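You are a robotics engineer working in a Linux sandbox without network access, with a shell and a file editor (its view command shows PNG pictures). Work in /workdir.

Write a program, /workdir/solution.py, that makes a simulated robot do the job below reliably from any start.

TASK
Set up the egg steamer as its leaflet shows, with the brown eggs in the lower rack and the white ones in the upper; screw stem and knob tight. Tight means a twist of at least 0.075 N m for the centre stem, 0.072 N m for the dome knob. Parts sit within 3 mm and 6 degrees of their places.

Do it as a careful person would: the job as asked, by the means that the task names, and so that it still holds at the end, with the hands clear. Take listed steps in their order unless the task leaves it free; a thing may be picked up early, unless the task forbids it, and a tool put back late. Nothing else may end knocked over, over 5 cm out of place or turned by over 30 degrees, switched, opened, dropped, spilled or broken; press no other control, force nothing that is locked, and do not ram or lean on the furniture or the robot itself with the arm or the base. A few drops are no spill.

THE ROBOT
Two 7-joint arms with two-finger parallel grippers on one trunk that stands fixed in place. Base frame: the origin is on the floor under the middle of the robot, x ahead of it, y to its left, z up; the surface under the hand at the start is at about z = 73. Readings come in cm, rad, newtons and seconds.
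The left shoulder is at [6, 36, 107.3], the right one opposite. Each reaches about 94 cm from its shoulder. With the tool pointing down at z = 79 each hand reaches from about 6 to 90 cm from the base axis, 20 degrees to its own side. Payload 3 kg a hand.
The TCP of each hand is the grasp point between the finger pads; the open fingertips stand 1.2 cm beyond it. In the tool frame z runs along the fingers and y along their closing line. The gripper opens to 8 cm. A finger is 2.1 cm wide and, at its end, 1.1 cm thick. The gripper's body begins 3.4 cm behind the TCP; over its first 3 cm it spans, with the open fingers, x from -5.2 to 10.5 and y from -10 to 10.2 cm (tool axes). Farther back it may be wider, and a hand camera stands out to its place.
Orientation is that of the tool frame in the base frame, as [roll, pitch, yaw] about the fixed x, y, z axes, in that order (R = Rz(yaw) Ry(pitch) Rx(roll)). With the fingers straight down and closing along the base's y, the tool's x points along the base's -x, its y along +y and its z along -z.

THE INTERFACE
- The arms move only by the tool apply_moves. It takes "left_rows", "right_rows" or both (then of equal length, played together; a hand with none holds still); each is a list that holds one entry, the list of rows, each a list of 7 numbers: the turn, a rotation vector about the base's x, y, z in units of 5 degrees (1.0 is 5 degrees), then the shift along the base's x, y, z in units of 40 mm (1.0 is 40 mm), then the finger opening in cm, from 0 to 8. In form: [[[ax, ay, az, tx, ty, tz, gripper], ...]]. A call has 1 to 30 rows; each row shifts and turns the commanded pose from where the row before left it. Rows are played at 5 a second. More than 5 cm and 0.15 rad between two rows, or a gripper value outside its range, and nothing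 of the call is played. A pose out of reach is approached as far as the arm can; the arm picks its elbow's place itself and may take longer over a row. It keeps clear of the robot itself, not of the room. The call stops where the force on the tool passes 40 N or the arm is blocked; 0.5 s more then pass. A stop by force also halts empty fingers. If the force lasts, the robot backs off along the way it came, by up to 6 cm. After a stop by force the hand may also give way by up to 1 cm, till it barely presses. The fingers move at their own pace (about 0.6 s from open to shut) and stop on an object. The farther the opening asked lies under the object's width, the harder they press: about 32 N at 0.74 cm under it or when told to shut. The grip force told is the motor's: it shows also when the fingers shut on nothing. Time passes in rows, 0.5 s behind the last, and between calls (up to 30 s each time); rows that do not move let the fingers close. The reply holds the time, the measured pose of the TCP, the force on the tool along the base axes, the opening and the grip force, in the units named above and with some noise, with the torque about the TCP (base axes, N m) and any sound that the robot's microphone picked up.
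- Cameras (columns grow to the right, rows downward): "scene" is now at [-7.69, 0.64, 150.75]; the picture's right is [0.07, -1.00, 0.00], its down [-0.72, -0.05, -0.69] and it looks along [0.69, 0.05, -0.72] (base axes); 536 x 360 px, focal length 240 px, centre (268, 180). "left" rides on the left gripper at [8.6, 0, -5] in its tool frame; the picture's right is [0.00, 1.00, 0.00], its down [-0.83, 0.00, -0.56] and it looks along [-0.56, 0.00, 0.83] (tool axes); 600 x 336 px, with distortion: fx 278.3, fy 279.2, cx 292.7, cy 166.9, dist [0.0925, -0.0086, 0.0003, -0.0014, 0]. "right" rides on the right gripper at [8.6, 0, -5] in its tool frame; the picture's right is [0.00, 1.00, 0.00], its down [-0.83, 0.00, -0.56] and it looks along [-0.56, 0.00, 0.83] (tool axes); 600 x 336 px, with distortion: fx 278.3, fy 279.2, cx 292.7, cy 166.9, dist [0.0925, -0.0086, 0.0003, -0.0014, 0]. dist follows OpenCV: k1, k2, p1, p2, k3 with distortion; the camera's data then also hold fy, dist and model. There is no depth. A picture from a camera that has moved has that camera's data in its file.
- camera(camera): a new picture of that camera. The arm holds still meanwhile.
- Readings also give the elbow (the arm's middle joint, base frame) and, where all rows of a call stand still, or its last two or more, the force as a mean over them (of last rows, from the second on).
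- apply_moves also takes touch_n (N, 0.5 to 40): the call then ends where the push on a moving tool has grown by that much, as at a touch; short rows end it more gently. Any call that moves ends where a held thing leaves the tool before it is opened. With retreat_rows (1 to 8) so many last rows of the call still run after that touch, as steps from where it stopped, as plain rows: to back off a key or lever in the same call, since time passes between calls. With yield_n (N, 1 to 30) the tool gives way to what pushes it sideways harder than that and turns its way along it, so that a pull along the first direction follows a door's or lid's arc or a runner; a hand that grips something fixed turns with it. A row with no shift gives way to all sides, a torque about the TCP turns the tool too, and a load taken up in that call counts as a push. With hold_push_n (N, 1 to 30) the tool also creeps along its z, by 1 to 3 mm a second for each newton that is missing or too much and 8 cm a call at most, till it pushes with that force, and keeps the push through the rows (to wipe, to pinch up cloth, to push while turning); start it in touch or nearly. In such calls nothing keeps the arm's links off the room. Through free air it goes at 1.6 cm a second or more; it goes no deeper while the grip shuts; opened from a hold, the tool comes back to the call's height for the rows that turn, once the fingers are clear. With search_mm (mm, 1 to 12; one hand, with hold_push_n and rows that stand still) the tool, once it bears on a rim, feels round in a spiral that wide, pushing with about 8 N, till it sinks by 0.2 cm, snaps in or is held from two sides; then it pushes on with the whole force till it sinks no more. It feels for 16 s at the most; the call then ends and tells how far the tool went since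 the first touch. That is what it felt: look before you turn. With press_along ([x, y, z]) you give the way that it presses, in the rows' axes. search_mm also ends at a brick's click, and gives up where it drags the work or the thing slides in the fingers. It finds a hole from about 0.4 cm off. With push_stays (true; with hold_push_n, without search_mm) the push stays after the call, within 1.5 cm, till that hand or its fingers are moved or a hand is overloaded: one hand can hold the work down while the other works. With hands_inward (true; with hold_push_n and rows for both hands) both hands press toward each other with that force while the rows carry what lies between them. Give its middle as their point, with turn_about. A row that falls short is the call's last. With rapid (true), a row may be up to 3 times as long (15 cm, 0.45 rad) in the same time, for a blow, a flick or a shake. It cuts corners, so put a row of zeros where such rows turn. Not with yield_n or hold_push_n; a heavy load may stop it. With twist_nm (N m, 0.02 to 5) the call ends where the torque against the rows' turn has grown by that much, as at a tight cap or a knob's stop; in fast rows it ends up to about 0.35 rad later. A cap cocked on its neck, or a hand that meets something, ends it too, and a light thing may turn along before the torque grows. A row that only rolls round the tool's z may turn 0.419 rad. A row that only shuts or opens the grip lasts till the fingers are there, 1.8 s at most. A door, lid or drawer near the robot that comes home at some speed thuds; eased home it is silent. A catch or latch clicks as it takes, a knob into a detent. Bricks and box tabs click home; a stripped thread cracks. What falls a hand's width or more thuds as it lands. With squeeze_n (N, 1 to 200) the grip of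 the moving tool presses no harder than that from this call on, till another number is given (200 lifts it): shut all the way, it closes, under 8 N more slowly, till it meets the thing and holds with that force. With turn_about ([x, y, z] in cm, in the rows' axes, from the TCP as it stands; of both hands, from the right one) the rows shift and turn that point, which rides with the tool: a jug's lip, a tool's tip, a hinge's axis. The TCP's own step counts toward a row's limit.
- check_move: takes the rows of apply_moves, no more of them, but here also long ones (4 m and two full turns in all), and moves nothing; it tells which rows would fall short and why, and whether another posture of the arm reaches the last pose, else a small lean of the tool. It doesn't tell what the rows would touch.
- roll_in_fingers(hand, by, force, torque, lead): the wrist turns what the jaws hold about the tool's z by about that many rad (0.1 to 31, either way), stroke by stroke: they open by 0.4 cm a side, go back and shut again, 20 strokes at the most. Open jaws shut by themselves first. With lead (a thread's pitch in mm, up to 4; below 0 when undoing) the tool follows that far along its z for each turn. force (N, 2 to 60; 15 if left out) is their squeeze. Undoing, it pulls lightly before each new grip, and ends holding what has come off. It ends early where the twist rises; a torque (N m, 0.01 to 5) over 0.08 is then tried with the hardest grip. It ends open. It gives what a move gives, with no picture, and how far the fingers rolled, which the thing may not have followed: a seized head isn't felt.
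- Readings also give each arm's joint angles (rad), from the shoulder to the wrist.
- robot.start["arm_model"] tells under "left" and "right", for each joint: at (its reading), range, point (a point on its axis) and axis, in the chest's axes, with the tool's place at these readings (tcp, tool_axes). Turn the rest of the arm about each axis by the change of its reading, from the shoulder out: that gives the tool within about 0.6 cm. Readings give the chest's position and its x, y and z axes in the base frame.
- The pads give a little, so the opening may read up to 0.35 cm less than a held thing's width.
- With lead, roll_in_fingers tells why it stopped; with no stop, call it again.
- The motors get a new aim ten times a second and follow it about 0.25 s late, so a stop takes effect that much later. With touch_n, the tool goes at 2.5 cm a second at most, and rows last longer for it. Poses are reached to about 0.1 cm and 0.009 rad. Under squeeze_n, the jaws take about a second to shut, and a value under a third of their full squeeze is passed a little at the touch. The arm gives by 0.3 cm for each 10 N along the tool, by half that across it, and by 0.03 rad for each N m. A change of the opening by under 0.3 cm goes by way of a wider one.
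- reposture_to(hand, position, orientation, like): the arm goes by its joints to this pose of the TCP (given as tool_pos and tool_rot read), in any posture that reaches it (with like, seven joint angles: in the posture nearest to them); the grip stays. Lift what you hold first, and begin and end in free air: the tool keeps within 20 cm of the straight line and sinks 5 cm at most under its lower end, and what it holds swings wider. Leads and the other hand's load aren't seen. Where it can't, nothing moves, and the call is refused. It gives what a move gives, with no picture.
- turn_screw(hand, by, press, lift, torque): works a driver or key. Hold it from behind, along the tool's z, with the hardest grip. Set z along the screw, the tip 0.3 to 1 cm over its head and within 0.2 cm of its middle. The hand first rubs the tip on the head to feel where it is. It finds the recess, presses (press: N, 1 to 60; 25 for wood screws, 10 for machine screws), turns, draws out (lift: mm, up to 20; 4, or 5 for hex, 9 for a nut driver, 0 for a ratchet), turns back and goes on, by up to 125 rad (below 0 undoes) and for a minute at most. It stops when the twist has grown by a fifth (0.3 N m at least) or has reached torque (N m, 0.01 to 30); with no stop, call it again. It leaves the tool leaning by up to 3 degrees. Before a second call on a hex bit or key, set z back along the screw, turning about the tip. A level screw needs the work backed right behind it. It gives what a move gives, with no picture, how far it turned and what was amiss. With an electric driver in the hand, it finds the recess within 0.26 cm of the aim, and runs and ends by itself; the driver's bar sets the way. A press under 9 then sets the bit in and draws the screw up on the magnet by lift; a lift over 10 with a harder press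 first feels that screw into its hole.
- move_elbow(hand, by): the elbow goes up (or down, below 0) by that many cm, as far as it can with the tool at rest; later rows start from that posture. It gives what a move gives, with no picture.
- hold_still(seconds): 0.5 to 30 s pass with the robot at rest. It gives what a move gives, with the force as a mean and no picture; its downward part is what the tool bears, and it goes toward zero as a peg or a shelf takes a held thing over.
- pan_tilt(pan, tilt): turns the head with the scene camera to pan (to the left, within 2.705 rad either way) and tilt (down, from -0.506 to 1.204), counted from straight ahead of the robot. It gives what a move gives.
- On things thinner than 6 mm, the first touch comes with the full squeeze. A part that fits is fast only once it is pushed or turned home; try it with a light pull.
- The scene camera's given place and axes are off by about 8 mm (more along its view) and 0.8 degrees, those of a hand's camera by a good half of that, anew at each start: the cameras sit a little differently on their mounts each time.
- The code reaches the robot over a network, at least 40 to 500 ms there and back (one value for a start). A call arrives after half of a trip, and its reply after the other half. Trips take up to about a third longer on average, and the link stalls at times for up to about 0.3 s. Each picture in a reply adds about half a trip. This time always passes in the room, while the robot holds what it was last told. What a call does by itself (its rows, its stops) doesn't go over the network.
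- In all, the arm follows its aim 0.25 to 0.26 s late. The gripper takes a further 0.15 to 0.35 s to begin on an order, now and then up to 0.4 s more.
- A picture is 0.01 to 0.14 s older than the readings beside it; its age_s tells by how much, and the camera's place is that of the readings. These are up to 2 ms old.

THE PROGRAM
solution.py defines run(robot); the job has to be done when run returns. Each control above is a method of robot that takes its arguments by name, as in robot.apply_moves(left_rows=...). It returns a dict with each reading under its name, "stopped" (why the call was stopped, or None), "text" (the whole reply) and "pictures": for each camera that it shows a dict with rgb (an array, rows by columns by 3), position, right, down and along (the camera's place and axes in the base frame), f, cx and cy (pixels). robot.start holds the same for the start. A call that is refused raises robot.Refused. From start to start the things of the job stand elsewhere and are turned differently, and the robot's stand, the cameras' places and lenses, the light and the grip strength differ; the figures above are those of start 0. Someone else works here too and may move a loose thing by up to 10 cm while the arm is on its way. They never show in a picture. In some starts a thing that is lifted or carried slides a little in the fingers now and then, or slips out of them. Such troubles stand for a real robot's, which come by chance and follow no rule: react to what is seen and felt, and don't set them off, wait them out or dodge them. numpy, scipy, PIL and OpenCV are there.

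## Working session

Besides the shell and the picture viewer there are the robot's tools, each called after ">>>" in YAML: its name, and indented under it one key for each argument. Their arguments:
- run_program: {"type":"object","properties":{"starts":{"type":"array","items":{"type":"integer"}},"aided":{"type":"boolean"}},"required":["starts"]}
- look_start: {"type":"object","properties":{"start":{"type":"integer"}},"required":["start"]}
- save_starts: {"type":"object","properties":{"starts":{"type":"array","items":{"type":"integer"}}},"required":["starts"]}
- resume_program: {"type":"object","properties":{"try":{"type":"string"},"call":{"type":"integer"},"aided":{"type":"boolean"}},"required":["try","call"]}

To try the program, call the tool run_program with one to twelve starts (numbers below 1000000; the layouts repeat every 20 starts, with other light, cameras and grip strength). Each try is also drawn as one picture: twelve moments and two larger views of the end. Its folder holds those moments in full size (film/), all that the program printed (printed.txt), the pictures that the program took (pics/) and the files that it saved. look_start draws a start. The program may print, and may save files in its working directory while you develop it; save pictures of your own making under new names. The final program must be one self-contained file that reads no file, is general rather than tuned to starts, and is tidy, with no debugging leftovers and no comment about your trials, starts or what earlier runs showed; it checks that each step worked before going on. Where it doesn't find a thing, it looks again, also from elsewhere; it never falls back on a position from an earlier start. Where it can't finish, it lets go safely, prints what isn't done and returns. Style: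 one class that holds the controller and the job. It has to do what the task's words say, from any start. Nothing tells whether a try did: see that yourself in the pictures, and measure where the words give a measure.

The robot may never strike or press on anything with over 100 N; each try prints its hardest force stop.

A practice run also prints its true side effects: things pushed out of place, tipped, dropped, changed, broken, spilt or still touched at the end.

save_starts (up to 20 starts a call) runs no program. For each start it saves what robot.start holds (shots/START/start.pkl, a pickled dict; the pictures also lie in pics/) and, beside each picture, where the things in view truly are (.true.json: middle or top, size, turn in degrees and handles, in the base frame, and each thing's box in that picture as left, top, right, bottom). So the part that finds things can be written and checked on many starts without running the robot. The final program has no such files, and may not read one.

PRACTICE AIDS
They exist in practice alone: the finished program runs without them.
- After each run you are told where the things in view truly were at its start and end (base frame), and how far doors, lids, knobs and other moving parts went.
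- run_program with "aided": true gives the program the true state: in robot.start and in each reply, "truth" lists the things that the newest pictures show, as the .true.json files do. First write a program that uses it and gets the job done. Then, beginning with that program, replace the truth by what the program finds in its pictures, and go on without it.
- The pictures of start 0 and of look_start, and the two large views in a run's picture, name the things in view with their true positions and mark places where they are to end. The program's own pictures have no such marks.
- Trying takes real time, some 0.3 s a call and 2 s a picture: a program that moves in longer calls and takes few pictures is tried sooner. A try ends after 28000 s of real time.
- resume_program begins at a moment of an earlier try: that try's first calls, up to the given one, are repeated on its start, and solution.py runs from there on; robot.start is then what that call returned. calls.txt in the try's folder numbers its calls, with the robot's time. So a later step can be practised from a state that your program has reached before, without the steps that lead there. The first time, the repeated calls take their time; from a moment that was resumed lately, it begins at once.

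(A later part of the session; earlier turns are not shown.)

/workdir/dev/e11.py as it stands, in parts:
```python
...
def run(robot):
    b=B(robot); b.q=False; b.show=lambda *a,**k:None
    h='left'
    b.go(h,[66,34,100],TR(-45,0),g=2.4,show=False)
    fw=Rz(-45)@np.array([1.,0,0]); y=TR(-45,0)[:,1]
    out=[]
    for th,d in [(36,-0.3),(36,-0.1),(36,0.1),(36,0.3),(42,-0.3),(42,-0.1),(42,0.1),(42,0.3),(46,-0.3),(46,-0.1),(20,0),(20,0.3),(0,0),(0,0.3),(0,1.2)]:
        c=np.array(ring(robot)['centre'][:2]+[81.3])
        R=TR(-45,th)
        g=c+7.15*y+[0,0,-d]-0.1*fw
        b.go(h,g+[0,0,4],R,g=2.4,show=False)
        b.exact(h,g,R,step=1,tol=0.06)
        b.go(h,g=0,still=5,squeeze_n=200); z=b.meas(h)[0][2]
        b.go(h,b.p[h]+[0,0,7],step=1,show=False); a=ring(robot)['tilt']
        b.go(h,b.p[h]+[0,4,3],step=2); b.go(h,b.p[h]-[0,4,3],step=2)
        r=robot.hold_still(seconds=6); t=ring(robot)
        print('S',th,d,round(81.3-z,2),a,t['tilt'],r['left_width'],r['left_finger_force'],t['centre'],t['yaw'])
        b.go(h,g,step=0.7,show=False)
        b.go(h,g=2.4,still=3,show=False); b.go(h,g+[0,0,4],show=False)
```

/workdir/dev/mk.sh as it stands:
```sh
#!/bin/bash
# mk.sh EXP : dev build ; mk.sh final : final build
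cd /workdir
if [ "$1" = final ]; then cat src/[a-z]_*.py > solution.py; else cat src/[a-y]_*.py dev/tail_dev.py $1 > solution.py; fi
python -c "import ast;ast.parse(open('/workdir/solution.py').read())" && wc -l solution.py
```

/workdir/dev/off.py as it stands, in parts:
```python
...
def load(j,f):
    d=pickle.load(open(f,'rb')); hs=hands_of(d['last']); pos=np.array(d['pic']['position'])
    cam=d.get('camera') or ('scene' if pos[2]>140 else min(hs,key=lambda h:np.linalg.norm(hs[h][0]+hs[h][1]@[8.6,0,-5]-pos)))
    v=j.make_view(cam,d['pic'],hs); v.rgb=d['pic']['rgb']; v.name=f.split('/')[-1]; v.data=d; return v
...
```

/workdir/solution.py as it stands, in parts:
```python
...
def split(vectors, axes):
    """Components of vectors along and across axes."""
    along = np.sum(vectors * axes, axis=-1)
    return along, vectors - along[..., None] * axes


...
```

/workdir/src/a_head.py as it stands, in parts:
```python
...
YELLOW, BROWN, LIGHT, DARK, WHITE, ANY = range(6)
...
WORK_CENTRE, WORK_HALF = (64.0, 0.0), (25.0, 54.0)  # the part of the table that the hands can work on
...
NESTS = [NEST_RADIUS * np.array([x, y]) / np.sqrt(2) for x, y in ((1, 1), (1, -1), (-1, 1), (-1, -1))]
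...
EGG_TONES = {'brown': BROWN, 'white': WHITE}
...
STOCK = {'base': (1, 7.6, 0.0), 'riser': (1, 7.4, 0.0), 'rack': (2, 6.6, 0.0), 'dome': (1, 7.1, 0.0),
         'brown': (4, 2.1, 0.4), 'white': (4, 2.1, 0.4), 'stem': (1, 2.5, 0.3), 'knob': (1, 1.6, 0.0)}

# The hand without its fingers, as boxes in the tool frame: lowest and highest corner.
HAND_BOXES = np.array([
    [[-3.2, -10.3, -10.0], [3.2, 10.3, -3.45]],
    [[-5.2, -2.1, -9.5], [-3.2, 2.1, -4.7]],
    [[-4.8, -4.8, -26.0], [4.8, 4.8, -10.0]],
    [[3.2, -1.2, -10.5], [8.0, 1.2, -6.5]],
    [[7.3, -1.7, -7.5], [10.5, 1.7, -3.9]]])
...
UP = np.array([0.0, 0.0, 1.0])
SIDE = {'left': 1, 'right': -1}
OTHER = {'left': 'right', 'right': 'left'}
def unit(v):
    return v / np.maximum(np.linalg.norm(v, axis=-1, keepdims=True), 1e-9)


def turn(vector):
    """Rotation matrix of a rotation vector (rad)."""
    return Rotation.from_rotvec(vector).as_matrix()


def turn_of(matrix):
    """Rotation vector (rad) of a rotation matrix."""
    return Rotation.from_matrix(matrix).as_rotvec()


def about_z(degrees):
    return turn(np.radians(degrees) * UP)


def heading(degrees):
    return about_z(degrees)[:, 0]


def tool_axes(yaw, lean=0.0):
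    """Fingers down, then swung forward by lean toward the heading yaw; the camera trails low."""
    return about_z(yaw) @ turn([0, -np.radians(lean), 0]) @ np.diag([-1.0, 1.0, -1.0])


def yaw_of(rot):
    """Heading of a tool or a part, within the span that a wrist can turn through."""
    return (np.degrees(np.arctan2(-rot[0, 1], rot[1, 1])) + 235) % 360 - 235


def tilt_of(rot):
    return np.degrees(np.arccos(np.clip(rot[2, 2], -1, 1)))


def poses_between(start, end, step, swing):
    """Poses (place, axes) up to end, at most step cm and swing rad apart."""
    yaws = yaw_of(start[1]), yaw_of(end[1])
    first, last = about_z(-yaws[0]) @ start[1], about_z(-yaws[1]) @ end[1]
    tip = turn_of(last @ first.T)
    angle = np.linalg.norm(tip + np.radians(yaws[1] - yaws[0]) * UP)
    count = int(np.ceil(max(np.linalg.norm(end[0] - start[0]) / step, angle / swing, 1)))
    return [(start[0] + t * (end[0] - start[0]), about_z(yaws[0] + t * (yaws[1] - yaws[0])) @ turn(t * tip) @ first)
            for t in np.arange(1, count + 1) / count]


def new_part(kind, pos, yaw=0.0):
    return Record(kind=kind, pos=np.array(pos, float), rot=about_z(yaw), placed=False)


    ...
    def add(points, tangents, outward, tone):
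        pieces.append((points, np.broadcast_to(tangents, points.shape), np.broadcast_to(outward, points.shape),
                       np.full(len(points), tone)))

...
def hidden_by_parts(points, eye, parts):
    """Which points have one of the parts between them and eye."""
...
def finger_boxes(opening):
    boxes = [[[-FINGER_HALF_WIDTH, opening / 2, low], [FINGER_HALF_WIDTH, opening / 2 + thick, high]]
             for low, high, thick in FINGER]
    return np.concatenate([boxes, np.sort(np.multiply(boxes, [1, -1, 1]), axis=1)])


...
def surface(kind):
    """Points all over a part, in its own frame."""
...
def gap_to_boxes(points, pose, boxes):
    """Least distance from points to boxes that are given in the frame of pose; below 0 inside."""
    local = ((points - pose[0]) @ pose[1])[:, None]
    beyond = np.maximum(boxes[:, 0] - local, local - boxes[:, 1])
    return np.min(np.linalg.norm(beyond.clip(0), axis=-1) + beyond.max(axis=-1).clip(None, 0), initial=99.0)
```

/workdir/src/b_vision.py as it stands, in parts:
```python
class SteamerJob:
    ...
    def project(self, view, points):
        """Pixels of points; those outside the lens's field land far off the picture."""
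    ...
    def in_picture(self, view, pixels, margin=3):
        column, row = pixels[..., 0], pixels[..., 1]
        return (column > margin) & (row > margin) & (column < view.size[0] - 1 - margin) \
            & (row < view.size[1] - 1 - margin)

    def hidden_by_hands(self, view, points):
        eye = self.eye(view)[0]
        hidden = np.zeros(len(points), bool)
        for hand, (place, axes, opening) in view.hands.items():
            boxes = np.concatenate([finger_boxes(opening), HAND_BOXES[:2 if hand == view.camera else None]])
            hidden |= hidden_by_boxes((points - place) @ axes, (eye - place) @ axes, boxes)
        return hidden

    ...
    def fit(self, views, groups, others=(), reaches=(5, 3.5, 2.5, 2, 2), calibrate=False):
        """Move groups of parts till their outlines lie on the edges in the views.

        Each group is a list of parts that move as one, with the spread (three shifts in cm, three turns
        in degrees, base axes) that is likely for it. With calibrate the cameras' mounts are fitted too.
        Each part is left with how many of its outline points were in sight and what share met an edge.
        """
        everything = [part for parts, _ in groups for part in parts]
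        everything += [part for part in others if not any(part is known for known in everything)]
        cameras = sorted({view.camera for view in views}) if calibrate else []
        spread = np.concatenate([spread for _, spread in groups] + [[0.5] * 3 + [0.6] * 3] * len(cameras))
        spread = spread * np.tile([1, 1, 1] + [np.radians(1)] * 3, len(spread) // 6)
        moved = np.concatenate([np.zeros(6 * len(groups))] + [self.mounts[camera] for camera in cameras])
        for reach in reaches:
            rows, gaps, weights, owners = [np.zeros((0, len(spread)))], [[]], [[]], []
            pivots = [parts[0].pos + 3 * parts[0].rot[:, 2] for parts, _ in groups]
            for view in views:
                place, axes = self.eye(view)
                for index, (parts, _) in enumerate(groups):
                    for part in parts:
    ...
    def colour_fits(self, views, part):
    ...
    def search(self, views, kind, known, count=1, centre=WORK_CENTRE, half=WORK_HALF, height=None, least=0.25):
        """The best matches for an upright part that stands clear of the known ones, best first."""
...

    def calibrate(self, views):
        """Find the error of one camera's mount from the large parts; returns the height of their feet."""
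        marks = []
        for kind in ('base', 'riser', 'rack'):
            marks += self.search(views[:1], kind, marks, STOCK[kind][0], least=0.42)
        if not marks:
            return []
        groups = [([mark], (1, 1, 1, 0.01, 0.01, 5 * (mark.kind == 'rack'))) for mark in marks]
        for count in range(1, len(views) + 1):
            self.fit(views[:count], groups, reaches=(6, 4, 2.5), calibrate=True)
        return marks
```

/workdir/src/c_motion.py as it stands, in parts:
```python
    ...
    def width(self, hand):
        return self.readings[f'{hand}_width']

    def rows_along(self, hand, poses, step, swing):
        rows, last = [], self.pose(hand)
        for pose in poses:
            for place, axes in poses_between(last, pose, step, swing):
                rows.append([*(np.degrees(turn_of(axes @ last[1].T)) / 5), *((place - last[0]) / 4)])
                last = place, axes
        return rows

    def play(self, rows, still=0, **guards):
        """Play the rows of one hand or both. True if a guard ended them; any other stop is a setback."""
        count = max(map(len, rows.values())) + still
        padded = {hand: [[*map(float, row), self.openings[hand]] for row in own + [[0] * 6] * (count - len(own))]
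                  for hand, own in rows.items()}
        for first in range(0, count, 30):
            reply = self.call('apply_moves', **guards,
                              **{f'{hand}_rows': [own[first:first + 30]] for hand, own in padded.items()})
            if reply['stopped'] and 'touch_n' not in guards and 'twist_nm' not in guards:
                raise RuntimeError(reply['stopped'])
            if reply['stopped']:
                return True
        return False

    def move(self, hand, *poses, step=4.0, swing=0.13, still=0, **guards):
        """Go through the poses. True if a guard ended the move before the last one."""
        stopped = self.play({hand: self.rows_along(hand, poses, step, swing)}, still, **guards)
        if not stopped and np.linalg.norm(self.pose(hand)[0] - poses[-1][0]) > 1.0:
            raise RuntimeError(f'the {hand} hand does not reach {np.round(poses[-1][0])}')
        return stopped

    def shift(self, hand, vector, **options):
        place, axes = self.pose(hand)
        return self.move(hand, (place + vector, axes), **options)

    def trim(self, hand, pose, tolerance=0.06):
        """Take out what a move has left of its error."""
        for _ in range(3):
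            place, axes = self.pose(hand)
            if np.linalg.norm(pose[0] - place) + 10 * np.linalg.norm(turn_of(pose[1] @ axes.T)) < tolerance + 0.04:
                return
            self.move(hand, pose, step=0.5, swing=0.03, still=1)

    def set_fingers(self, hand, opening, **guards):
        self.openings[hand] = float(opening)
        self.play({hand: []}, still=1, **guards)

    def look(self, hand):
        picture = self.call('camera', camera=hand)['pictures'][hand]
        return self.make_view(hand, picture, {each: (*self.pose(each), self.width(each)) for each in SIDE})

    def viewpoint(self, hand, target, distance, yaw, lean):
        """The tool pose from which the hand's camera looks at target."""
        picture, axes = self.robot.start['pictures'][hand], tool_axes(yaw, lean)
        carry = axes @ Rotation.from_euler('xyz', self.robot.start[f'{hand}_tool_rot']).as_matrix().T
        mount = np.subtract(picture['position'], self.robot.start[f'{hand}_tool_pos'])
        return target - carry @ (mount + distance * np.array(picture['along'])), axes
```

View /workdir/dev/v.png

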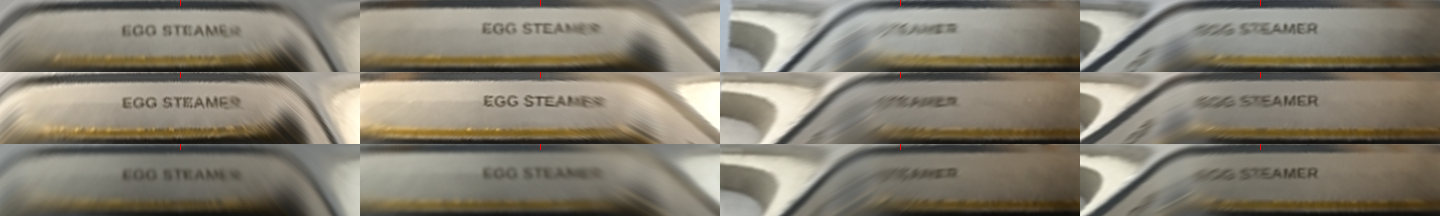

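```bash
cd /workdir && python - <<'EOF'
s=open('src/a_head.py').read()
s=s.replace('''# The hand without its fingers''','''# How each part is held: height of the grip over its foot, the tool's lean, how far the fingers stay back,
# their opening, the part's width, the squeeze (N) and how far it is first lifted.
GRIPS = {kind: Record(**dict(zip(('height', 'lean', 'back', 'opening', 'width', 'squeeze', 'lift'), values)))
         for kind, values in {'stem': (13.1, 0, 0.0, 3.5, 1.28, 25, 3.5),
                              'rack': (5.7, 50, 0.3, 4.5, 2.28, 25, 1.5),
                              'brown': (2.95, 22, 0.3, 5.0, 4.2, 10, 2.5),
                              'white': (2.95, 22, 0.3, 5.0, 4.2, 10, 2.5),
                              'riser': (5.6, 27, 0.0, 2.6, 0.6, 200, 3.0),
                              'dome': (8.35, 0, 0.0, 4.6, 2.75, 25, 1.5),
                              'knob': (1.55, 0, 0.0, 5.0, 3.1, 20, 1.5)}.items()}
RISER_RADIUS = 7.15

# Heights of the parts' feet over the base's foot in the finished steamer.
STEM_SEAT, LEDGE, UPPER_SEAT, KNOB_SEAT = 4.6, 5.0, 11.4, 19.7
STUD_TOP, STEM_SHOULDER, STEM_TOP = 5.6, 18.1, 20.7
EGG_SINK = 1.1  # how far an egg's tip hangs under its rack

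# The hand without its fingers''')
s=s.replace('''def poses_between(''','''def wrap(degrees, period=360):
    return (degrees + period / 2) % period - period / 2


def righting(axis):
    """The least rotation that makes an axis point up."""
    return turn(unit(np.cross(axis, UP)) * np.arccos(np.clip(axis[2], -1, 1)))


def backed_off(pose, distance):
    return pose[0] - distance * pose[1][:, 2], pose[1]


def level_distance(one, other):
    return np.hypot(*(one - other)[:2])


def apart_from(parts, *these):
    return [part for part in parts if not any(part is this for this in these)]


def poses_between(''')
open('src/a_head.py','w').write(s)

s=open('src/b_vision.py').read()
s=s.replace("""        everything += [part for part in others if not any(part is known for known in everything)]
""","""        everything += apart_from(others, *everything)
""")
s=s.replace("""        spread = np.concatenate([spread for _, spread in groups] + [[0.5] * 3 + [0.6] * 3] * len(cameras))
""","""        spread = np.concatenate([spread for _, spread in groups] + [[0.5] * 3 + [0.6] * 3] * len(cameras))
""")
i=s.index("    def calibrate(")
s=s[:i]+'''    def calibrate(self, views):
        """Find the error of one camera's mount from the large parts that it sees, and return those."""
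        marks, centre = [], np.add(WORK_CENTRE, (0, 20 * SIDE[views[0].camera]))
        for kind in ('base', 'riser', 'rack'):
            marks += self.search(views[:1], kind, marks, STOCK[kind][0], centre, (21, 32), least=0.42)
        groups = [([mark], (1, 1, 1, 0.01, 0.01, 5 * (mark.kind == 'rack'))) for mark in marks]
        for count in range(1, len(views) + 1 if marks else 0):
            self.fit(views[:count], groups, reaches=(6, 4, 2.5), calibrate=True)
        return [mark for mark in marks if mark.share > 0.55]

    def identify(self, views, kind, known, count, centre, half, height=None):
        """Up to count parts of a kind, chosen among the best matches by how well their outlines fit."""
        found = self.search(views[::2] if len(views) > 4 else views, kind, known, count + 3, centre, half, height)
        for part in found:
            self.fit(views, [([part], (0.4, 0.4, 0.1, 0.01, 0.01, 4 * (kind == 'rack')))], known, reaches=(4, 2.5, 2))
        found = [part for part in found if part.share > 0.55 and part.sighted > 20]
        return sorted(found, key=lambda part: -part.share - part.match)[:count]

    def read_base_yaw(self, views):
        """The base's heading from the lettering on its wall, which marks its front; None if it isn't seen."""
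        out = np.array([heading(angle) for angle in range(360)])
        ink, weight = np.zeros((2, 360))
        for view in views:
            eye = self.eye(view)[0]
            wall = self.base.pos + 7.5 * out[:, None] + np.multiply.outer([2.2, 2.5, 3.1, 3.35, 3.6, 4.2, 4.4], UP)
            pixels = self.project(view, wall)
            light = cv2.remap(view.tones[LIGHT], pixels.astype(np.float32), None, cv2.INTER_LINEAR)
            lifted = wall[:, 0] + 0.3 * out
            seen = self.in_picture(view, pixels).all(axis=1) & ~hidden_by_parts(lifted, eye, self.parts) \\
                & ~self.hidden_by_hands(view, lifted)
            facing = seen * np.clip(np.sum(unit(eye - lifted) * out, axis=1) - 0.3, 0, None)
            ink += facing * (1 - light[:, 2:5].mean(axis=1) / (light[:, [0, 1, 5, 6]].mean(axis=1) + 0.01))
            weight += facing
        ink = (weight > 0.1) * (np.clip(ink / (weight + 1e-6), 0, 0.14) - 0.06)
        lettered = sum(np.roll(ink, shift) for shift in range(-29, 31))
        return wrap(lettered.argmax() - 181.0) if lettered.max() > 1.5 else None

'''
open('src/b_vision.py','w').write(s)

s=open('src/c_motion.py').read()
s=s.replace("""            if reply['stopped'] and 'touch_n' not in guards and 'twist_nm' not in guards:
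                raise RuntimeError(reply['stopped'])
            if reply['stopped']:
                return True
""","""            if self.grip and self.width(self.grip.hand) < self.grip.width - 0.4:
                raise RuntimeError(f'the {self.grip.part.kind} has left the fingers')
            if reply['stopped'] and 'touch_n' not in guards and 'twist_nm' not in guards:
                raise RuntimeError(reply['stopped'])
            if reply['stopped']:
                return True
""")
s+='''    def obstacles(self, *without):
        return np.concatenate([np.zeros((0, 3))] + [surface(part.kind) @ part.rot.T + part.pos
                                                    for part in apart_from(self.parts, *without)])

    def clearance(self, pose, opening, points, grip=None):
        """Least distance from the points to a hand at that pose, and to what it grips."""
        points = points[(level_distance(points.T, pose[0][:, None]) < 22) & (points[:, 2] > pose[0][2] - 17)]
        gap = gap_to_boxes(points[points[:, 2] > pose[0][2] - 9], pose,
                           np.concatenate([HAND_BOXES, finger_boxes(opening)]))
        if grip:
            shape = surface(grip.part.kind)
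            gap = min(gap, gap_to_boxes(points, (pose[0] + pose[1] @ grip.pos, pose[1] @ grip.rot),
                                        np.array([[shape.min(axis=0), shape.max(axis=0)]])))
        return gap

    def travel(self, hand, goal, still=1):
        """Go to a pose by the lowest way that keeps the hand and its load clear of the parts."""
        start = self.pose(hand)
        grip = self.grip if self.grip and self.grip.hand == hand else None
        points = self.obstacles(grip and grip.part)
        opening = self.width(hand) if grip else max(self.width(hand), self.openings[hand])
        ends = [(pose[0], self.clearance(pose, opening, points, grip) - 0.3) for pose in (start, goal)]

        def is_free(route):
            return all(self.clearance(pose, opening, points, grip)
                       > min(2.0, *(gap + 0.15 * np.linalg.norm(pose[0] - end) for end, gap in ends))
                       for leg in zip([start] + route, route) for pose in poses_between(*leg, 2.5, 0.2))

        for height in np.arange(min(start[0][2], goal[0][2]), self.floor + 40, 3.0):
            route = [(np.append(place[:2], max(place[2], height)), axes) for place, axes in (start, goal)] + [goal]
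            route = [pose for before, pose in zip([start] + route, route)
                     if np.linalg.norm(pose[0] - before[0]) + np.linalg.norm(pose[1] - before[1]) > 1e-3] or [goal]
            if is_free(route):
                break
        self.move(hand, *route, step=3.0 if grip else 4.5, swing=0.11 if grip else 0.14, still=still)

    def park(self, hand):
        """Take an empty hand out of the way, and bring its arm back to the posture of the start."""
        pose = np.array([56.0, 46.0 * SIDE[hand], self.floor + 27]), tool_axes(0)
        if np.linalg.norm(self.pose(hand)[0] - pose[0]) > 2:
            self.travel(hand, pose, still=0)
        if self.is_twisted(hand):
            self.call('reposture_to', hand=hand, position=self.readings[f'{hand}_tool_pos'],
                      orientation=self.readings[f'{hand}_tool_rot'], like=self.postures[hand])

    def is_twisted(self, hand):
        return np.abs(np.subtract(self.readings[f'{hand}_joint angles'], self.postures[hand])[[0, 2]]).min() > 0.8

    def look_at(self, hand, target, distance, yaw, lean):
        self.travel(hand, self.viewpoint(hand, target, distance, yaw, lean), still=2)
        return self.look(hand)

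'''
open('src/c_motion.py','w').write(s)
EOF
cat > src/d_job.py <<'EOF'
    # ------------------------------------------------------------------ finding

    def survey(self):
        """Look over the table with both hands' cameras, calibrate them and find every part."""
        views = []
        for reach, side, distance in ((64, 20, 34), (60, 24, 40), (70, 16, 38)):
            own = {hand: [] for hand in SIDE}
            for yaw, lean, farther in ((0, -10, 4), (-25, -10, 0), (-55, -15, -2), (-20, -34, -1), (55, -15, -2),
                                       (25, 5, 0)):
                self.play({hand: self.rows_along(hand, [self.viewpoint(
                    hand, np.array([reach, side * sign, self.floor + 1]), distance + farther, yaw, lean)], 4.5, 0.14)
                    for hand, sign in SIDE.items()}, still=2)
                for hand in SIDE:
                    own[hand].append(self.look(hand))
            marks = [self.calibrate(own[hand]) for hand in SIDE]
            views += own['left'] + own['right']
            if all(marks) and self.take_stock(views, sum(marks, [])):
                return
        raise RuntimeError('not all parts were found')

    def take_stock(self, views, marks):
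        """List the parts round the large ones that are known already. True if all are there."""
        self.floor = np.median([mark.pos[2] for mark in marks])
        self.parts = []
        for mark in sorted(marks, key=lambda mark: -mark.share * mark.sighted):
            if all(level_distance(mark.pos, part.pos) > 8 for part in self.parts):
                self.parts.append(mark)
        for kind, (count, _, rise) in STOCK.items():
            places = np.array([part.pos[:2] for part in self.parts])
            near = (places.min(axis=0) + places.max(axis=0)) / 2, np.ptp(places, axis=0) / 2 + 7
            for centre, half in (near, (WORK_CENTRE, WORK_HALF)):
                if len(self.all_of(kind)) < count:
                    self.parts += self.identify(views, kind, self.parts, count - len(self.all_of(kind)), centre, half)
            if len(self.all_of(kind)) < count:
                return False
            for part in self.all_of(kind):
                part.pos[2] = self.floor + rise
        groups = [([part], (0.3, 0.3, 0.005, 0.01, 0.01, 3 * (part.kind == 'rack'))) for part in self.parts]
        self.parts += [new_part('holder' if part.kind == 'stem' else 'cup', [*part.pos[:2], self.floor])
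                       for part in self.parts if STOCK[part.kind][2]]
        self.fit(views, groups, self.parts, reaches=(3, 2, 2), calibrate=True)
        self.base = self.all_of('base')[0]
        self.base.placed = True
        return True

    def all_of(self, kind):
        return [part for part in self.parts if part.kind == kind]

    def steamer(self):
        """The base with all that has been put on it."""
        return [self.base] + [part for part in apart_from(self.parts, self.base) if part.placed]

    def on_axis(self, height):
        return self.base.pos + height * UP

    def hand_for(self, part):
        return 'left' if part.pos[1] > self.base.pos[1] else 'right'

    def is_still_there(self, view, part):
        trial = Record(**vars(part))
        self.fit([view], [([trial], (0.3, 0.3, 0.1, 0.1, 0.1, 2 * (part.kind == 'rack')))],
                 apart_from(self.parts, part), reaches=(7, 4, 2.5))
        self.note('there', part, trial)
        return trial.share > 0.45 and np.linalg.norm(trial.pos - part.pos) < 0.4 and self.colour_fits([view], trial)

    def find_again(self, hand, part):
        """Look from several sides for a part that is not where it was, and measure it anew."""
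        others, views = apart_from(self.parts, part), []
        self.park(OTHER[hand])
        self.openings[hand] = 8.0
        target = np.append(np.clip(part.pos[:2], np.subtract(WORK_CENTRE, WORK_HALF) + 14,
                                   np.add(WORK_CENTRE, WORK_HALF) - 14), self.floor + 2)
        for distance, half in ((32, (14, 14)), (42, (25, 36))):
            views += [self.look_at(hand, target, distance, yaw - 15 * SIDE[hand], lean)
                      for yaw, lean in ((-45, -12), (0, -28), (45, -12))]
            found = self.identify(views, part.kind, others, 1, target[:2], half)
            if found:
                part.pos, part.rot = found[0].pos, found[0].rot
                return
        raise RuntimeError(f'the {part.kind} is not to be seen')

    # ------------------------------------------------------------------ handling

    def grip_pose(self, part, yaw, side):
        style = GRIPS[part.kind]
        axes = tool_axes(yaw, style.lean)
        if part.kind not in EGG_TONES:
            axes = righting(part.rot[:, 2]).T @ axes
        place = part.pos + style.height * part.rot[:, 2] + (part.kind == 'riser') * side * RISER_RADIUS * axes[:, 1]
        return backed_off((place, axes), style.back)

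    def choose_grip(self, hand, part, yaw):
        """The grip near that yaw which leaves the hand the most room."""
        points, opening = self.obstacles(part), GRIPS[part.kind].opening

        def merit(change):
            pose = self.grip_pose(part, yaw + change, SIDE[hand])
            room = min(self.clearance(backed_off(pose, distance), opening, points) for distance in (0, 3, 6))
            return min(room, 1.5) - abs(change) / 200

        return self.grip_pose(part, yaw + max(range(-60, 61, 10), key=merit), SIDE[hand])

    def fetch(self, hand, part, yaw):
        """Pick a part up, after a last look at it from close by."""
        if self.grip:
            return
        style, other = GRIPS[part.kind], self.pose(OTHER[hand])[0]
        if level_distance(other, part.pos) < 30 or level_distance(other, self.base.pos) < 17:
            self.park(OTHER[hand])
        if self.is_twisted(hand):
            self.park(hand)
        for _ in range(3):
            pose = self.choose_grip(hand, part, yaw)
            self.openings[hand] = style.opening
            self.travel(hand, backed_off(pose, 6), still=2)
            if self.is_still_there(self.look(hand), part):
                break
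            self.find_again(hand, part)
        else:
            raise RuntimeError(f'the {part.kind} is not seen from close by')
        if self.move(hand, pose, step=0.5, still=1, touch_n=4):
            raise RuntimeError(f'the hand met something on its way to the {part.kind}')
        self.trim(hand, pose)
        self.set_fingers(hand, 0, squeeze_n=style.squeeze)
        if abs(self.width(hand) - style.width) > 0.4:
            raise RuntimeError(f'the fingers did not shut on the {part.kind}')
        place, axes = self.pose(hand)
        self.grip = Record(hand=hand, part=part, width=self.width(hand), source=(place, axes),
                           pos=(part.pos - place) @ axes, rot=axes.T @ part.rot)
        self.grip.pos[1] -= (pose[0] - place) @ axes[:, 1]
        part.placed = False
        self.shift(hand, style.lift * UP, step=1.0)

    def carry_pose(self, foot, yaw, tilt=0.0):
        """The pose that stands the held part at foot, with the hand heading yaw and both tipped back by tilt."""
        axes = self.pose(self.grip.hand)[1]
        axes = righting(axes @ self.grip.rot[:, 2]) @ axes
        axes = about_z(yaw) @ turn([0, -np.radians(tilt), 0]) @ about_z(-yaw_of(axes)) @ axes
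        return foot - axes @ self.grip.pos, axes

    def watch(self, hand, height):
        """Stand an empty hand where its camera sees the steamer's axis at that height from the side."""
        self.openings[hand] = 8.0
        self.travel(hand, self.viewpoint(hand, self.on_axis(height), 34, -65 * SIDE[hand], 25))

    def measure_load(self, cameras, sway=0.01):
        """Measure how the held part sits in the fingers and where the steamer is under it."""
        grip = self.grip
        views = [self.look(camera) for camera in cameras]
        groups = [([grip.part], (0.3, 0.3, 0.3, sway, sway, 3 * (grip.part.kind == 'rack'))),
                  (self.steamer(), (0.2, 0.2, 0.01, 0.01, 0.01, 0.01))]
        before = Record(**vars(grip.part))
        self.fit(views, groups, self.parts, reaches=(12, 8, 5, 3, 2, 2))
        self.note('load', before, grip.part)
        place, axes = self.pose(grip.hand)
        grip.pos, grip.rot = (grip.part.pos - place) @ axes, axes.T @ grip.part.rot

    def aim(self, cameras, pose, sway=0.01):
        """Bring the held part to where pose() wants it, correcting by what the cameras see."""
        hand = self.grip.hand
        for _ in range(3):
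            self.measure_load(cameras, sway)
            place, axes = self.pose(hand)
            wanted = pose()
            self.trim(hand, wanted, 0.03)
            if np.linalg.norm(wanted[0] - place) < 0.4 and np.linalg.norm(turn_of(wanted[1] @ axes.T)) < 0.04:
                return

    def lower(self, height, step, force=3.0):
        """Lower the held part's foot to that height over the base's foot. True if it touched on the way."""
        touched = self.shift(self.grip.hand, (height - self.load_height()) * UP, step=step, touch_n=force)
        self.note('lower', height, touched)
        return touched

    def load_height(self):
        return self.grip.part.pos[2] - self.base.pos[2]

    def thread_on(self, above, past):
        """Lower the held part from one height to another; where it stands on an edge, try a little beside."""
        hand = self.grip.hand
        aimed = self.pose(hand)
        hops = [radius * heading(angle) for radius, count in ((0.0, 1), (0.18, 6), (0.36, 10))
                for angle in np.arange(count) * 360 / count]
        for hop in hops:
            if hop.any():
                self.shift(hand, (above - self.load_height()) * UP, step=0.4)
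                self.trim(hand, (np.append((aimed[0] + hop)[:2], self.pose(hand)[0][2]), aimed[1]), 0.0)
            if not self.lower(past - 0.1, 0.12) or self.load_height() < past:
                return
        raise RuntimeError(f'the {self.grip.part.kind} does not go on')

    def seat(self, height, slack, force=3.0):
        """Set the held part down where it should come to rest at that height."""
        if self.load_height() > height + 1.0:
            self.lower(height + 0.6, 0.4, 2 * force)
        self.lower(height - slack, 0.12, force)
        if self.load_height() > height + slack:
            raise RuntimeError(f'the {self.grip.part.kind} stands {self.load_height() - height:.1f} cm high')

    def let_go(self, opening=None):
        grip, self.grip = self.grip, None
        self.set_fingers(grip.hand, opening or GRIPS[grip.part.kind].opening)
        self.shift(grip.hand, 1.0 * UP, step=0.5)
        self.move(grip.hand, backed_off(self.pose(grip.hand), 5), step=1.5, still=2)

    def inspect(self, views, part, foot, sway):
        """Measure a part that has been put in. It is placed if it stands upright at foot."""
        part.pos, part.rot = foot.copy(), about_z(yaw_of(part.rot))
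        self.fit(views, [([part], (0.3, 0.3, 0.3, sway, sway, 3 * (part.kind == 'rack'))),
                         (apart_from(self.steamer(), part), (0.2, 0.2, 0.01, 0.01, 0.01, 0.01))],
                 self.parts, reaches=(9, 6, 4, 2.5, 2))
        self.note('inspect', foot, part)

    # ------------------------------------------------------------------ screwing

    def roll(self, hand, degrees, rate, **guards):
        """Turn the tool about its own z (above 0 tightens), rate degrees a row. True if a guard ended it."""
        count = int(np.ceil(abs(degrees) / rate))
        row = [*(self.pose(hand)[1][:, 2] * degrees / count / 5), 0, 0, 0]
        return self.play({hand: [row] * count}, **guards)

    def twist(self, hand, samples):
        """The torque (N m) against tightening, as the mean of several readings."""
        total = 0.0
        for _ in range(samples):
            total += self.call('hold_still', seconds=0.5)[f'{hand}_moment'][2]
        return total / samples

    def screw(self, squeeze, firm, torque):
        """Screw the held part home with a light grip that slips before harm is done, then tighten it."""
        grip = self.grip
        hand, part = grip.hand, grip.part
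        self.set_fingers(hand, 0, squeeze_n=squeeze)
        self.roll(hand, yaw_of(self.pose(hand)[1]) - 60, 23.5)
        self.lower(self.load_height() - 0.3, 0.08, 2.0)
        stopped = self.roll(hand, 240, 12, twist_nm=0.06)
        self.note('first', stopped, 0)
        height = self.load_height()
        if not self.shift(hand, 0.4 * UP, step=0.06, touch_n=2):
            raise RuntimeError(f'the thread of the {part.kind} has not taken')
        self.note('pull', height, 0)
        self.shift(hand, (height - self.load_height() - 0.05) * UP, step=0.2)
        self.grip = None
        for stroke in range(14):
            self.set_fingers(hand, grip.width + 1.0)
            self.roll(hand, 60 * np.floor((yaw_of(self.pose(hand)[1]) - 62) / 60 + 1), 23.5)
            part.pos[2] -= 0.067
            self.trim(hand, (self.on_axis(part.pos[2] - self.base.pos[2] + GRIPS[part.kind].height),
                             tool_axes(yaw_of(self.pose(hand)[1]))), 0.03)
            self.set_fingers(hand, 0, squeeze_n=squeeze)
            self.note('grip', stroke, 0)
            stopped = self.roll(hand, 240, 20, twist_nm=0.05)
            self.note('stroke', stroke, stopped)
            if stopped:
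                break
        self.note('twist', self.twist(hand, 4), 0)
        self.set_fingers(hand, grip.width + 1.0)
        self.roll(hand, 60 * np.floor((yaw_of(self.pose(hand)[1]) - 62) / 60 + 1), 23.5)
        self.note('zero', self.twist(hand, 4), 0)
        self.set_fingers(hand, 0, squeeze_n=firm)
        self.note('closed', self.twist(hand, 4), 0)
        for _ in range(12):
            stopped = self.roll(hand, 30, 1.0, twist_nm=torque)
            self.note('slow', self.twist(hand, 4), stopped)
            if stopped:
                break
        self.grip = grip
        self.grip.pos = (part.pos - self.pose(hand)[0]) @ self.pose(hand)[1]

    # ------------------------------------------------------------------ the leaflet's steps

    def fit_stem(self):
        stem = self.all_of('stem')[0]
        hand = self.hand_for(stem)
        cameras, yaw = (hand, OTHER[hand]), -30 * SIDE[hand]
        self.fetch(hand, stem, yaw)
        self.travel(hand, self.carry_pose(self.on_axis(STUD_TOP + 2.5), yaw))
        self.move(hand, self.carry_pose(self.on_axis(STUD_TOP + 0.7), yaw), step=1.0)
        self.watch(OTHER[hand], 9)
        self.aim(cameras, lambda: self.carry_pose(self.on_axis(STUD_TOP + 0.5), yaw), sway=2)
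        self.thread_on(STUD_TOP + 0.3, STUD_TOP - 0.35)
        self.seat(STEM_SEAT + 0.4, 0.3)
        self.screw(12, 25, 0.12)
        self.let_go()
        self.inspect([self.look(camera) for camera in cameras], stem, self.on_axis(STEM_SEAT), 1)
        stem.placed = True

    def fit_rack(self, height):
        rack = min((part for part in self.all_of('rack') if not part.placed), key=lambda part: part.pos[0])
        hand = self.hand_for(rack)
        cameras, usual = (hand, OTHER[hand]), -45 * SIDE[hand]
        self.fetch(hand, rack, usual - wrap(yaw_of(self.base.rot) - yaw_of(rack.rot), 90) / 2)

        def above(foot):
            turned = yaw_of(rack.rot) - yaw_of(self.pose(hand)[1])
            return self.carry_pose(self.on_axis(foot), usual + wrap(yaw_of(self.base.rot) - turned - usual, 90))

        self.travel(hand, above(STEM_TOP + 1.5))
        self.watch(OTHER[hand], 18)
        self.aim(cameras, lambda: above(STEM_TOP + 0.6), sway=3)
        self.thread_on(STEM_TOP + 0.3, STEM_TOP - 0.6)
        self.lower(STEM_SHOULDER + 0.2, 0.4, 6)
        self.thread_on(STEM_SHOULDER + 0.2, STEM_SHOULDER - 1.2)
        self.seat(height, 0.3)
        self.let_go()
        self.inspect([self.look(camera) for camera in cameras], rack, self.on_axis(height), 2)
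        rack.placed = True

    def fit_egg(self, egg, rack, nest, hand, yaw):
        def above(rise):
            return self.carry_pose(rack.pos + rack.rot[:, :2] @ nest + (rise - EGG_SINK) * UP, yaw)

        self.park(OTHER[hand])
        self.fetch(hand, egg, -45 * SIDE[hand])
        self.travel(hand, backed_off(above(2.5), 4), still=0)
        self.move(hand, above(2.5), above(1.5), step=1.2, still=2)
        self.aim([hand], lambda: above(1.0))
        self.seat(rack.pos[2] - self.base.pos[2] - EGG_SINK, 0.4, force=2.0)
        self.let_go()
        egg.placed = True

    def fill_rack(self, kind):
        rack = max((part for part in self.all_of('rack') if part.placed), key=lambda part: part.pos[2])
        nests = sorted(NESTS, key=lambda nest: (rack.rot[:, :2] @ nest)[1])
        for hand, pair in (('right', nests[:2]), ('left', nests[2:])):
            for nest in sorted(pair, key=lambda nest: -(rack.rot[:, :2] @ nest)[0]):
                out = rack.rot[:, :2] @ nest
                yaw = SIDE[hand] * max(np.degrees(np.arctan2(abs(out[1]), out[0])) - 180, -115)
                shoulder = np.array([0, 36 * SIDE[hand], 0]) * (1 if hand == 'left' else -1)
                waiting = [part for part in self.all_of(kind) if not part.placed]
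                egg = (min if hand == 'left' else max)(waiting, key=lambda part: level_distance(part.pos, shoulder))
                self.fit_egg(egg, rack, nest, hand, yaw)
        views = [self.look_at('left', rack.pos + 2 * UP, 26, yaw, 5) for yaw in (-75, -10, 50)]
        for egg in self.all_of(kind):
            self.inspect(views, egg, egg.pos, 6)

    def fit_riser(self):
        riser = self.all_of('riser')[0]
        hand = self.hand_for(riser)
        cameras, yaw = (hand, OTHER[hand]), wrap(yaw_of(self.base.rot), 90)
        self.fetch(hand, riser, -30 * SIDE[hand])

        def tipped(rise, tilt):
            offset = RISER_RADIUS * ((np.cos(np.radians(tilt)) - 1) * heading(yaw) + np.sin(np.radians(tilt)) * UP)
            return self.carry_pose(self.on_axis(LEDGE + rise) + offset, yaw, tilt)

        self.travel(hand, self.carry_pose(self.on_axis(STEM_TOP + 4), yaw))
        self.watch(OTHER[hand], 18)
        self.move(hand, self.carry_pose(self.on_axis(STEM_TOP - 5), yaw), step=2.0, still=2)
        self.measure_load(cameras, sway=8)
        stem = surface('stem') + self.all_of('stem')[0].pos
        tilt = next((tilt for tilt in range(6, 18) if self.clearance(tipped(0, tilt), 1, stem) > 0.3), 18)
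        self.note('tilt', tilt, 0)
        self.move(hand, tipped(8, tilt), step=1.5, swing=0.05, still=2)
        self.aim(cameras, lambda: tipped(6, tilt), sway=3)
        self.move(hand, tipped(1.5, tilt), step=0.4, still=2, touch_n=3)
        self.aim(cameras, lambda: tipped(1.0, tilt), sway=2)
        self.lower(self.load_height() - 1.3, 0.1, 2.0)
        self.measure_load(cameras, sway=2)
        self.let_go()
        self.inspect([self.look(camera) for camera in cameras], riser, self.on_axis(LEDGE), 3)
        riser.placed = True

    def fit_dome(self):
        dome = self.all_of('dome')[0]
        hand = self.hand_for(dome)
        cameras, yaw = (hand, OTHER[hand]), -30 * SIDE[hand]
        entry = STEM_TOP - 7.1
        self.fetch(hand, dome, yaw)
        self.travel(hand, self.carry_pose(self.on_axis(STEM_TOP + 2.5), yaw))
        self.watch(OTHER[hand], 20)
        self.move(hand, self.carry_pose(self.on_axis(entry + 3.5), yaw), step=1.5, still=2)
        self.aim(cameras, lambda: self.carry_pose(self.on_axis(entry + 0.6), yaw))
        self.thread_on(entry + 0.4, entry - 0.6)
        self.seat(UPPER_SEAT, 0.3)
        self.let_go()
        self.inspect([self.look(camera) for camera in cameras], dome, self.on_axis(UPPER_SEAT), 0.01)
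        dome.placed = True

    def fit_knob(self):
        knob = self.all_of('knob')[0]
        hand = self.hand_for(knob)
        cameras, yaw = (hand, OTHER[hand]), -30 * SIDE[hand]
        self.fetch(hand, knob, yaw)
        self.travel(hand, self.carry_pose(self.on_axis(STEM_TOP + 2.5), yaw))
        self.move(hand, self.carry_pose(self.on_axis(STEM_TOP + 0.8), yaw), step=1.0)
        self.watch(OTHER[hand], 20)
        self.aim(cameras, lambda: self.carry_pose(self.on_axis(STEM_TOP + 0.5), yaw))
        self.lower(STEM_TOP - 0.6, 0.08)
        self.screw(6, 15, 0.12)
        self.let_go()
        self.inspect([self.look(camera) for camera in cameras], knob, self.on_axis(KNOB_SEAT), 0.01)
        knob.placed = True

    def orient_base(self):
        hand = 'left'
        self.openings[hand] = 8.0
        yaw = self.read_base_yaw([self.look_at(hand, self.on_axis(4), 30, -10, 15)])
        self.note('yaw', yaw, 0)
        if yaw is not None:
            self.base.rot = about_z(yaw)

    def note(self, *_):
        pass
EOF
cat > dev/tail_dev.py <<'EOF'


import pickle, time, os
KIND={'steamer base':'base','egg rack':'rack','brown egg':'brown','white egg':'white','riser ring':'riser','steamer dome':'dome','centre stem':'stem','dome knob':'knob'}
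def r2(x,n=2): return np.round(np.array(x,float),n).tolist()
class Dev(SteamerJob):
    n=0; ncall=0; save=True; truth={}; hard=0
    def call(self, control, **a):
        r=super().call(control, **a); self.ncall+=1
        if control=='camera':
            self.n+=1
            if r.get('truth'): self.truth=r['truth']
            keep={k:v for k,v in self.readings.items() if k not in('pictures','truth','arm_model')}
            if self.save: pickle.dump(dict(pic=r['pictures'][a['camera']],camera=a['camera'],truth=r.get('truth'),last=keep,mounts=self.mounts,parts=[dict(vars(p)) for p in self.parts],floor=self.floor),open(f'v{self.n:03d}.pkl','wb'))
        else:
            ex=[x for x in r['text'].split('\n') if not x.startswith(('left_','right_','chest','head','clock')) and 'joints allow' not in x and 'as much as was asked' not in x]
            if ex: print('   !',self.ncall,control,[x[:200] for x in ex])
        return r
    def true(self,p):
        T=[t for t in self.truth if KIND.get(t['name'])==p.kind]
        if not T: return ''
        c=p.pos+p.rot[:,2]*{'base':2.85,'rack':3.2,'riser':3.55,'dome':4.15,'stem':8.05,'knob':1.0}.get(p.kind,2.8)
        t=min(T,key=lambda t:np.linalg.norm(t['centre']-c))
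        return f"err{r2(c-t['centre'],1)} T(tilt {t['tilt']} yaw {t['yaw']+90:.0f} foot {t['foot_top_z'][0]})"
    def note(self,tag,a,b):
        h=self.grip.hand if self.grip else self.lasthand if hasattr(self,'lasthand') else 'left'; self.lasthand=h
        head=f"[{self.ncall} v{self.n} t{self.readings['clock']:.0f}] {tag}"
        if tag in('there','load'):
            print(head,b.kind,'d',r2(b.pos-a.pos),'tilt %.1f yaw %.0f sh %.2f/%d'%(tilt_of(b.rot),yaw_of(b.rot),b.share,b.sighted),self.true(b),'| base',r2(self.base.pos) if tag=='load' else self.true(a),'%.2f'%getattr(self.base,'share',0) if tag=='load' else '')
        elif tag=='inspect':
            print(head,b.kind,'d',r2(b.pos-a),'tilt %.1f yaw %.0f sh %.2f/%d'%(tilt_of(b.rot),yaw_of(b.rot),b.share,b.sighted),self.true(b),'| base',r2(self.base.pos),self.true(self.base))
        else:
            R=self.readings
            print(head,None if a is None else r2(a,3),b,'h %.2f'%self.load_height() if self.grip else '','p',R[h+'_tool_pos'],'yaw %.0f'%yaw_of(self.pose(h)[1]),'F',R[h+'_force'],'Mz',R[h+'_moment'][2],'w',R[h+'_width'],R[h+'_finger_force'])
    def mark(self,name):
        print(f'=== {name} done at call {self.ncall} t {self.readings["clock"]} cpu {time.process_time():.0f} q',r2(self.readings['left_joint angles'],1),r2(self.readings['right_joint angles'],1))
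        pickle.dump(dict(mounts=self.mounts,parts=[dict(vars(p)) for p in self.parts],floor=self.floor,postures=self.postures,ncall=self.ncall,n=self.n),open(f'state_{name}.pkl','wb'))
    def restore(self,path):
        d=pickle.load(open(path,'rb')) if isinstance(path,str) else path
        self.mounts,self.floor,self.postures,self.ncall,self.n=d['mounts'],d['floor'],d['postures'],d['ncall'],d['n']
        self.parts=[Record(**p) for p in d['parts']]; self.base=self.all_of('base')[0]
EOF
cat > dev/f1.py <<'EOF'
def run(robot):
    j=Dev(robot)
    j.survey(); j.mark('survey'); print(j.mounts,j.floor,[(p.kind,r2(p.pos)) for p in j.parts[:15]])
    j.fit_stem(); j.orient_base(); j.mark('stem')
    j.fit_rack(LEDGE); j.mark('rack1')
    j.fill_rack('brown'); j.mark('brown')
EOF
dev/mk.sh dev/f1.py
```

```text
1167 solution.py
```

>>> run_program:
  starts: [5]
  aided: true

```text
start 5: the program crashed; ended at 368 s after 213 calls; force stops 0; side effects: steamer stem is still touched; picture: runs/020_start5/film.png
truly, at the start (base frame, cm): steamer base middle [69.0, 4.5, 77.0], turned -90.0 degrees; egg rack middle [72.4, -28.3, 77.4], turned -90.0 degrees; brown egg middle [53.5, -8.9, 77.4], turned -90.0 degrees; brown egg middle [60.5, -8.9, 77.4], turned -90.0 degrees; brown egg middle [67.5, -8.9, 77.4], turned -90.0 degrees; brown egg middle [74.5, -8.9, 77.4], turned -90.0 degrees; egg rack middle [55.6, -28.3, 77.4], turned -90.0 degrees; white egg middle [53.5, -15.7, 77.4], turned -90.0 degrees; white egg middle [60.5, -15.7, 77.4], turned -90.0 degrees; white egg middle [67.5, -15.7, 77.4], turned -90.0 degrees; white egg middle [74.5, -15.7, 77.4], turned -90.0 degrees; riser ring middle [72.6, 36.0, 77.7], turned -90.0 degrees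; steamer dome middle [55.4, 36.0, 78.3], turned -90.0 degrees; centre stem middle [70.0, 19.5, 82.5], turned -90.0 degrees; dome knob middle [59.0, 19.5, 75.2], turned -90.0 degrees; pulp egg holder middle [64.0, -12.3, 75.1], turned -90.0 degrees
truly, at the end (base frame, cm): steamer base middle [67.2, 6.5, 78.9], turned -83.0 degrees; egg rack middle [72.4, -28.2, 77.4], turned -90.0 degrees; brown egg middle [53.5, -8.8, 77.4], turned -90.0 degrees; brown egg middle [60.5, -8.8, 77.4], turned -90.0 degrees; brown egg middle [67.5, -8.8, 77.4], turned -90.0 degrees; brown egg middle [74.5, -8.8, 77.4], turned -90.0 degrees; egg rack middle [55.6, -28.2, 77.4], turned -90.0 degrees; white egg middle [53.5, -15.6, 77.4], turned -90.0 degrees; white egg middle [60.5, -15.6, 77.4], turned -90.0 degrees; white egg middle [67.5, -15.6, 77.4], turned -90.0 degrees; white egg middle [74.5, -15.6, 77.4], turned -90.0 degrees; riser ring middle [72.5, 36.1, 77.7], turned -90.0 degrees; steamer dome middle [55.3, 36.1, 78.3], turned -90.0 degrees; centre stem middle [64.1, 7.7, 88.2], turned -70.0 degrees; dome knob middle [58.9, 19.6, 75.2], turned -90.0 degrees; slate grey board middle [64.0, 4.6, 73.6], turned -90.0 degrees
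2.31 0.0
[150 v15 t227] closed -0.02 0  p [68.92, 4.49, 91.59] yaw 92 F [-2.6, 1.1, 0.4] Mz -0.01 w 1.31 20.9
[155 v15 t238] slow 0.01 False  p [68.69, 4.92, 91.62] yaw 91 F [2.7, -3.8, 2.1] Mz 0.05 w 1.31 20.8
[160 v15 t249] slow -0.01 False  p [68.2, 5.26, 91.78] yaw 90 F [3.8, -4.5, 7.8] Mz 0.03 w 1.31 21.1
[165 v15 t261] slow 0.015 False  p [67.99, 5.84, 91.85] yaw 89 F [5.0, -6.0, 11.1] Mz 0.0 w 1.31 20.6
[170 v15 t272] slow 0.005 False  p [67.28, 6.48, 92.06] yaw 88 F [5.8, -4.8, 14.9] Mz 0.05 w 1.32 21.3
[175 v15 t283] slow 0.002 False  p [66.39, 7.08, 92.23] yaw 86 F [5.8, -4.6, 19.9] Mz 0.02 w 1.32 20.5
[180 v15 t295] slow -0.025 False  p [65.23, 7.55, 92.36] yaw 83 F [5.1, -4.9, 21.8] Mz -0.03 w 1.32 20.6
[185 v15 t307] slow -0.008 False  p [64.65, 8.06, 92.37] yaw 81 F [5.1, -5.3, 22.9] Mz -0.07 w 1.3 21.7
[190 v15 t318] slow 0.038 False  p [63.94, 8.65, 92.45] yaw 78 F [6.5, -0.5, 23.8] Mz 0.03 w 1.3 20.5
[195 v15 t330] slow 0.042 False  p [62.74, 8.8, 92.51] yaw 73 F [5.1, -2.5, 25.8] Mz 0.04 w 1.3 21.3
[200 v15 t341] slow 0.02 False  p [62.04, 8.85, 92.5] yaw 68 F [3.4, -1.7, 23.2] Mz 0.0 w 1.3 21.1
[205 v15 t352] slow -0.008 False  p [61.69, 8.9, 92.48] yaw 65 F [2.3, -1.5, 18.1] Mz 0.01 w 1.29 20.8
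[210 v15 t364] slow -0.003 False  p [61.5, 8.97, 92.48] yaw 61 F [2.0, -1.3, 12.7] Mz -0.05 w 1.31 21.1
   ! 212 apply_moves ['left hand out of reach, approached as far as the arm can: row 2 (row 2: joint 7 at its end (1 is at the shoulder); short by 0.5 cm and 0.0 rad)']
   ! 213 apply_moves ['left hand out of reach, approached as far as the arm can: row 1 (row 1: joint 7 at its end (1 is at the shoulder); short by 1.2 cm and 0.0 rad)']
Traceback (most recent call last):
  File "solution.py", line 1165, in run
    j.fit_stem(); j.orient_base(); j.mark('stem')
    ~~~~~~~~~~^^
  File "solution.py", line 1000, in fit_stem
    self.let_go()
    ~~~~~~~~~~~^^
  File "solution.py", line 920, in let_go
    self.move(grip.hand, backed_off(self.pose(grip.hand), 5), step=1.5, still=2)
    ~~~~~~~~~^^^^^^^^^^^^^^^^^^^^^^^^^^^^^^^^^^^^^^^^^^^^^^^^^^^^^^^^^^^^^^^^^^^
  File "solution.py", line 635, in move
    raise RuntimeError(f'the {hand} hand does not reach {np.round(poses[-1][0])}')
RuntimeError: the left hand does not reach [59.  8. 97.]
```

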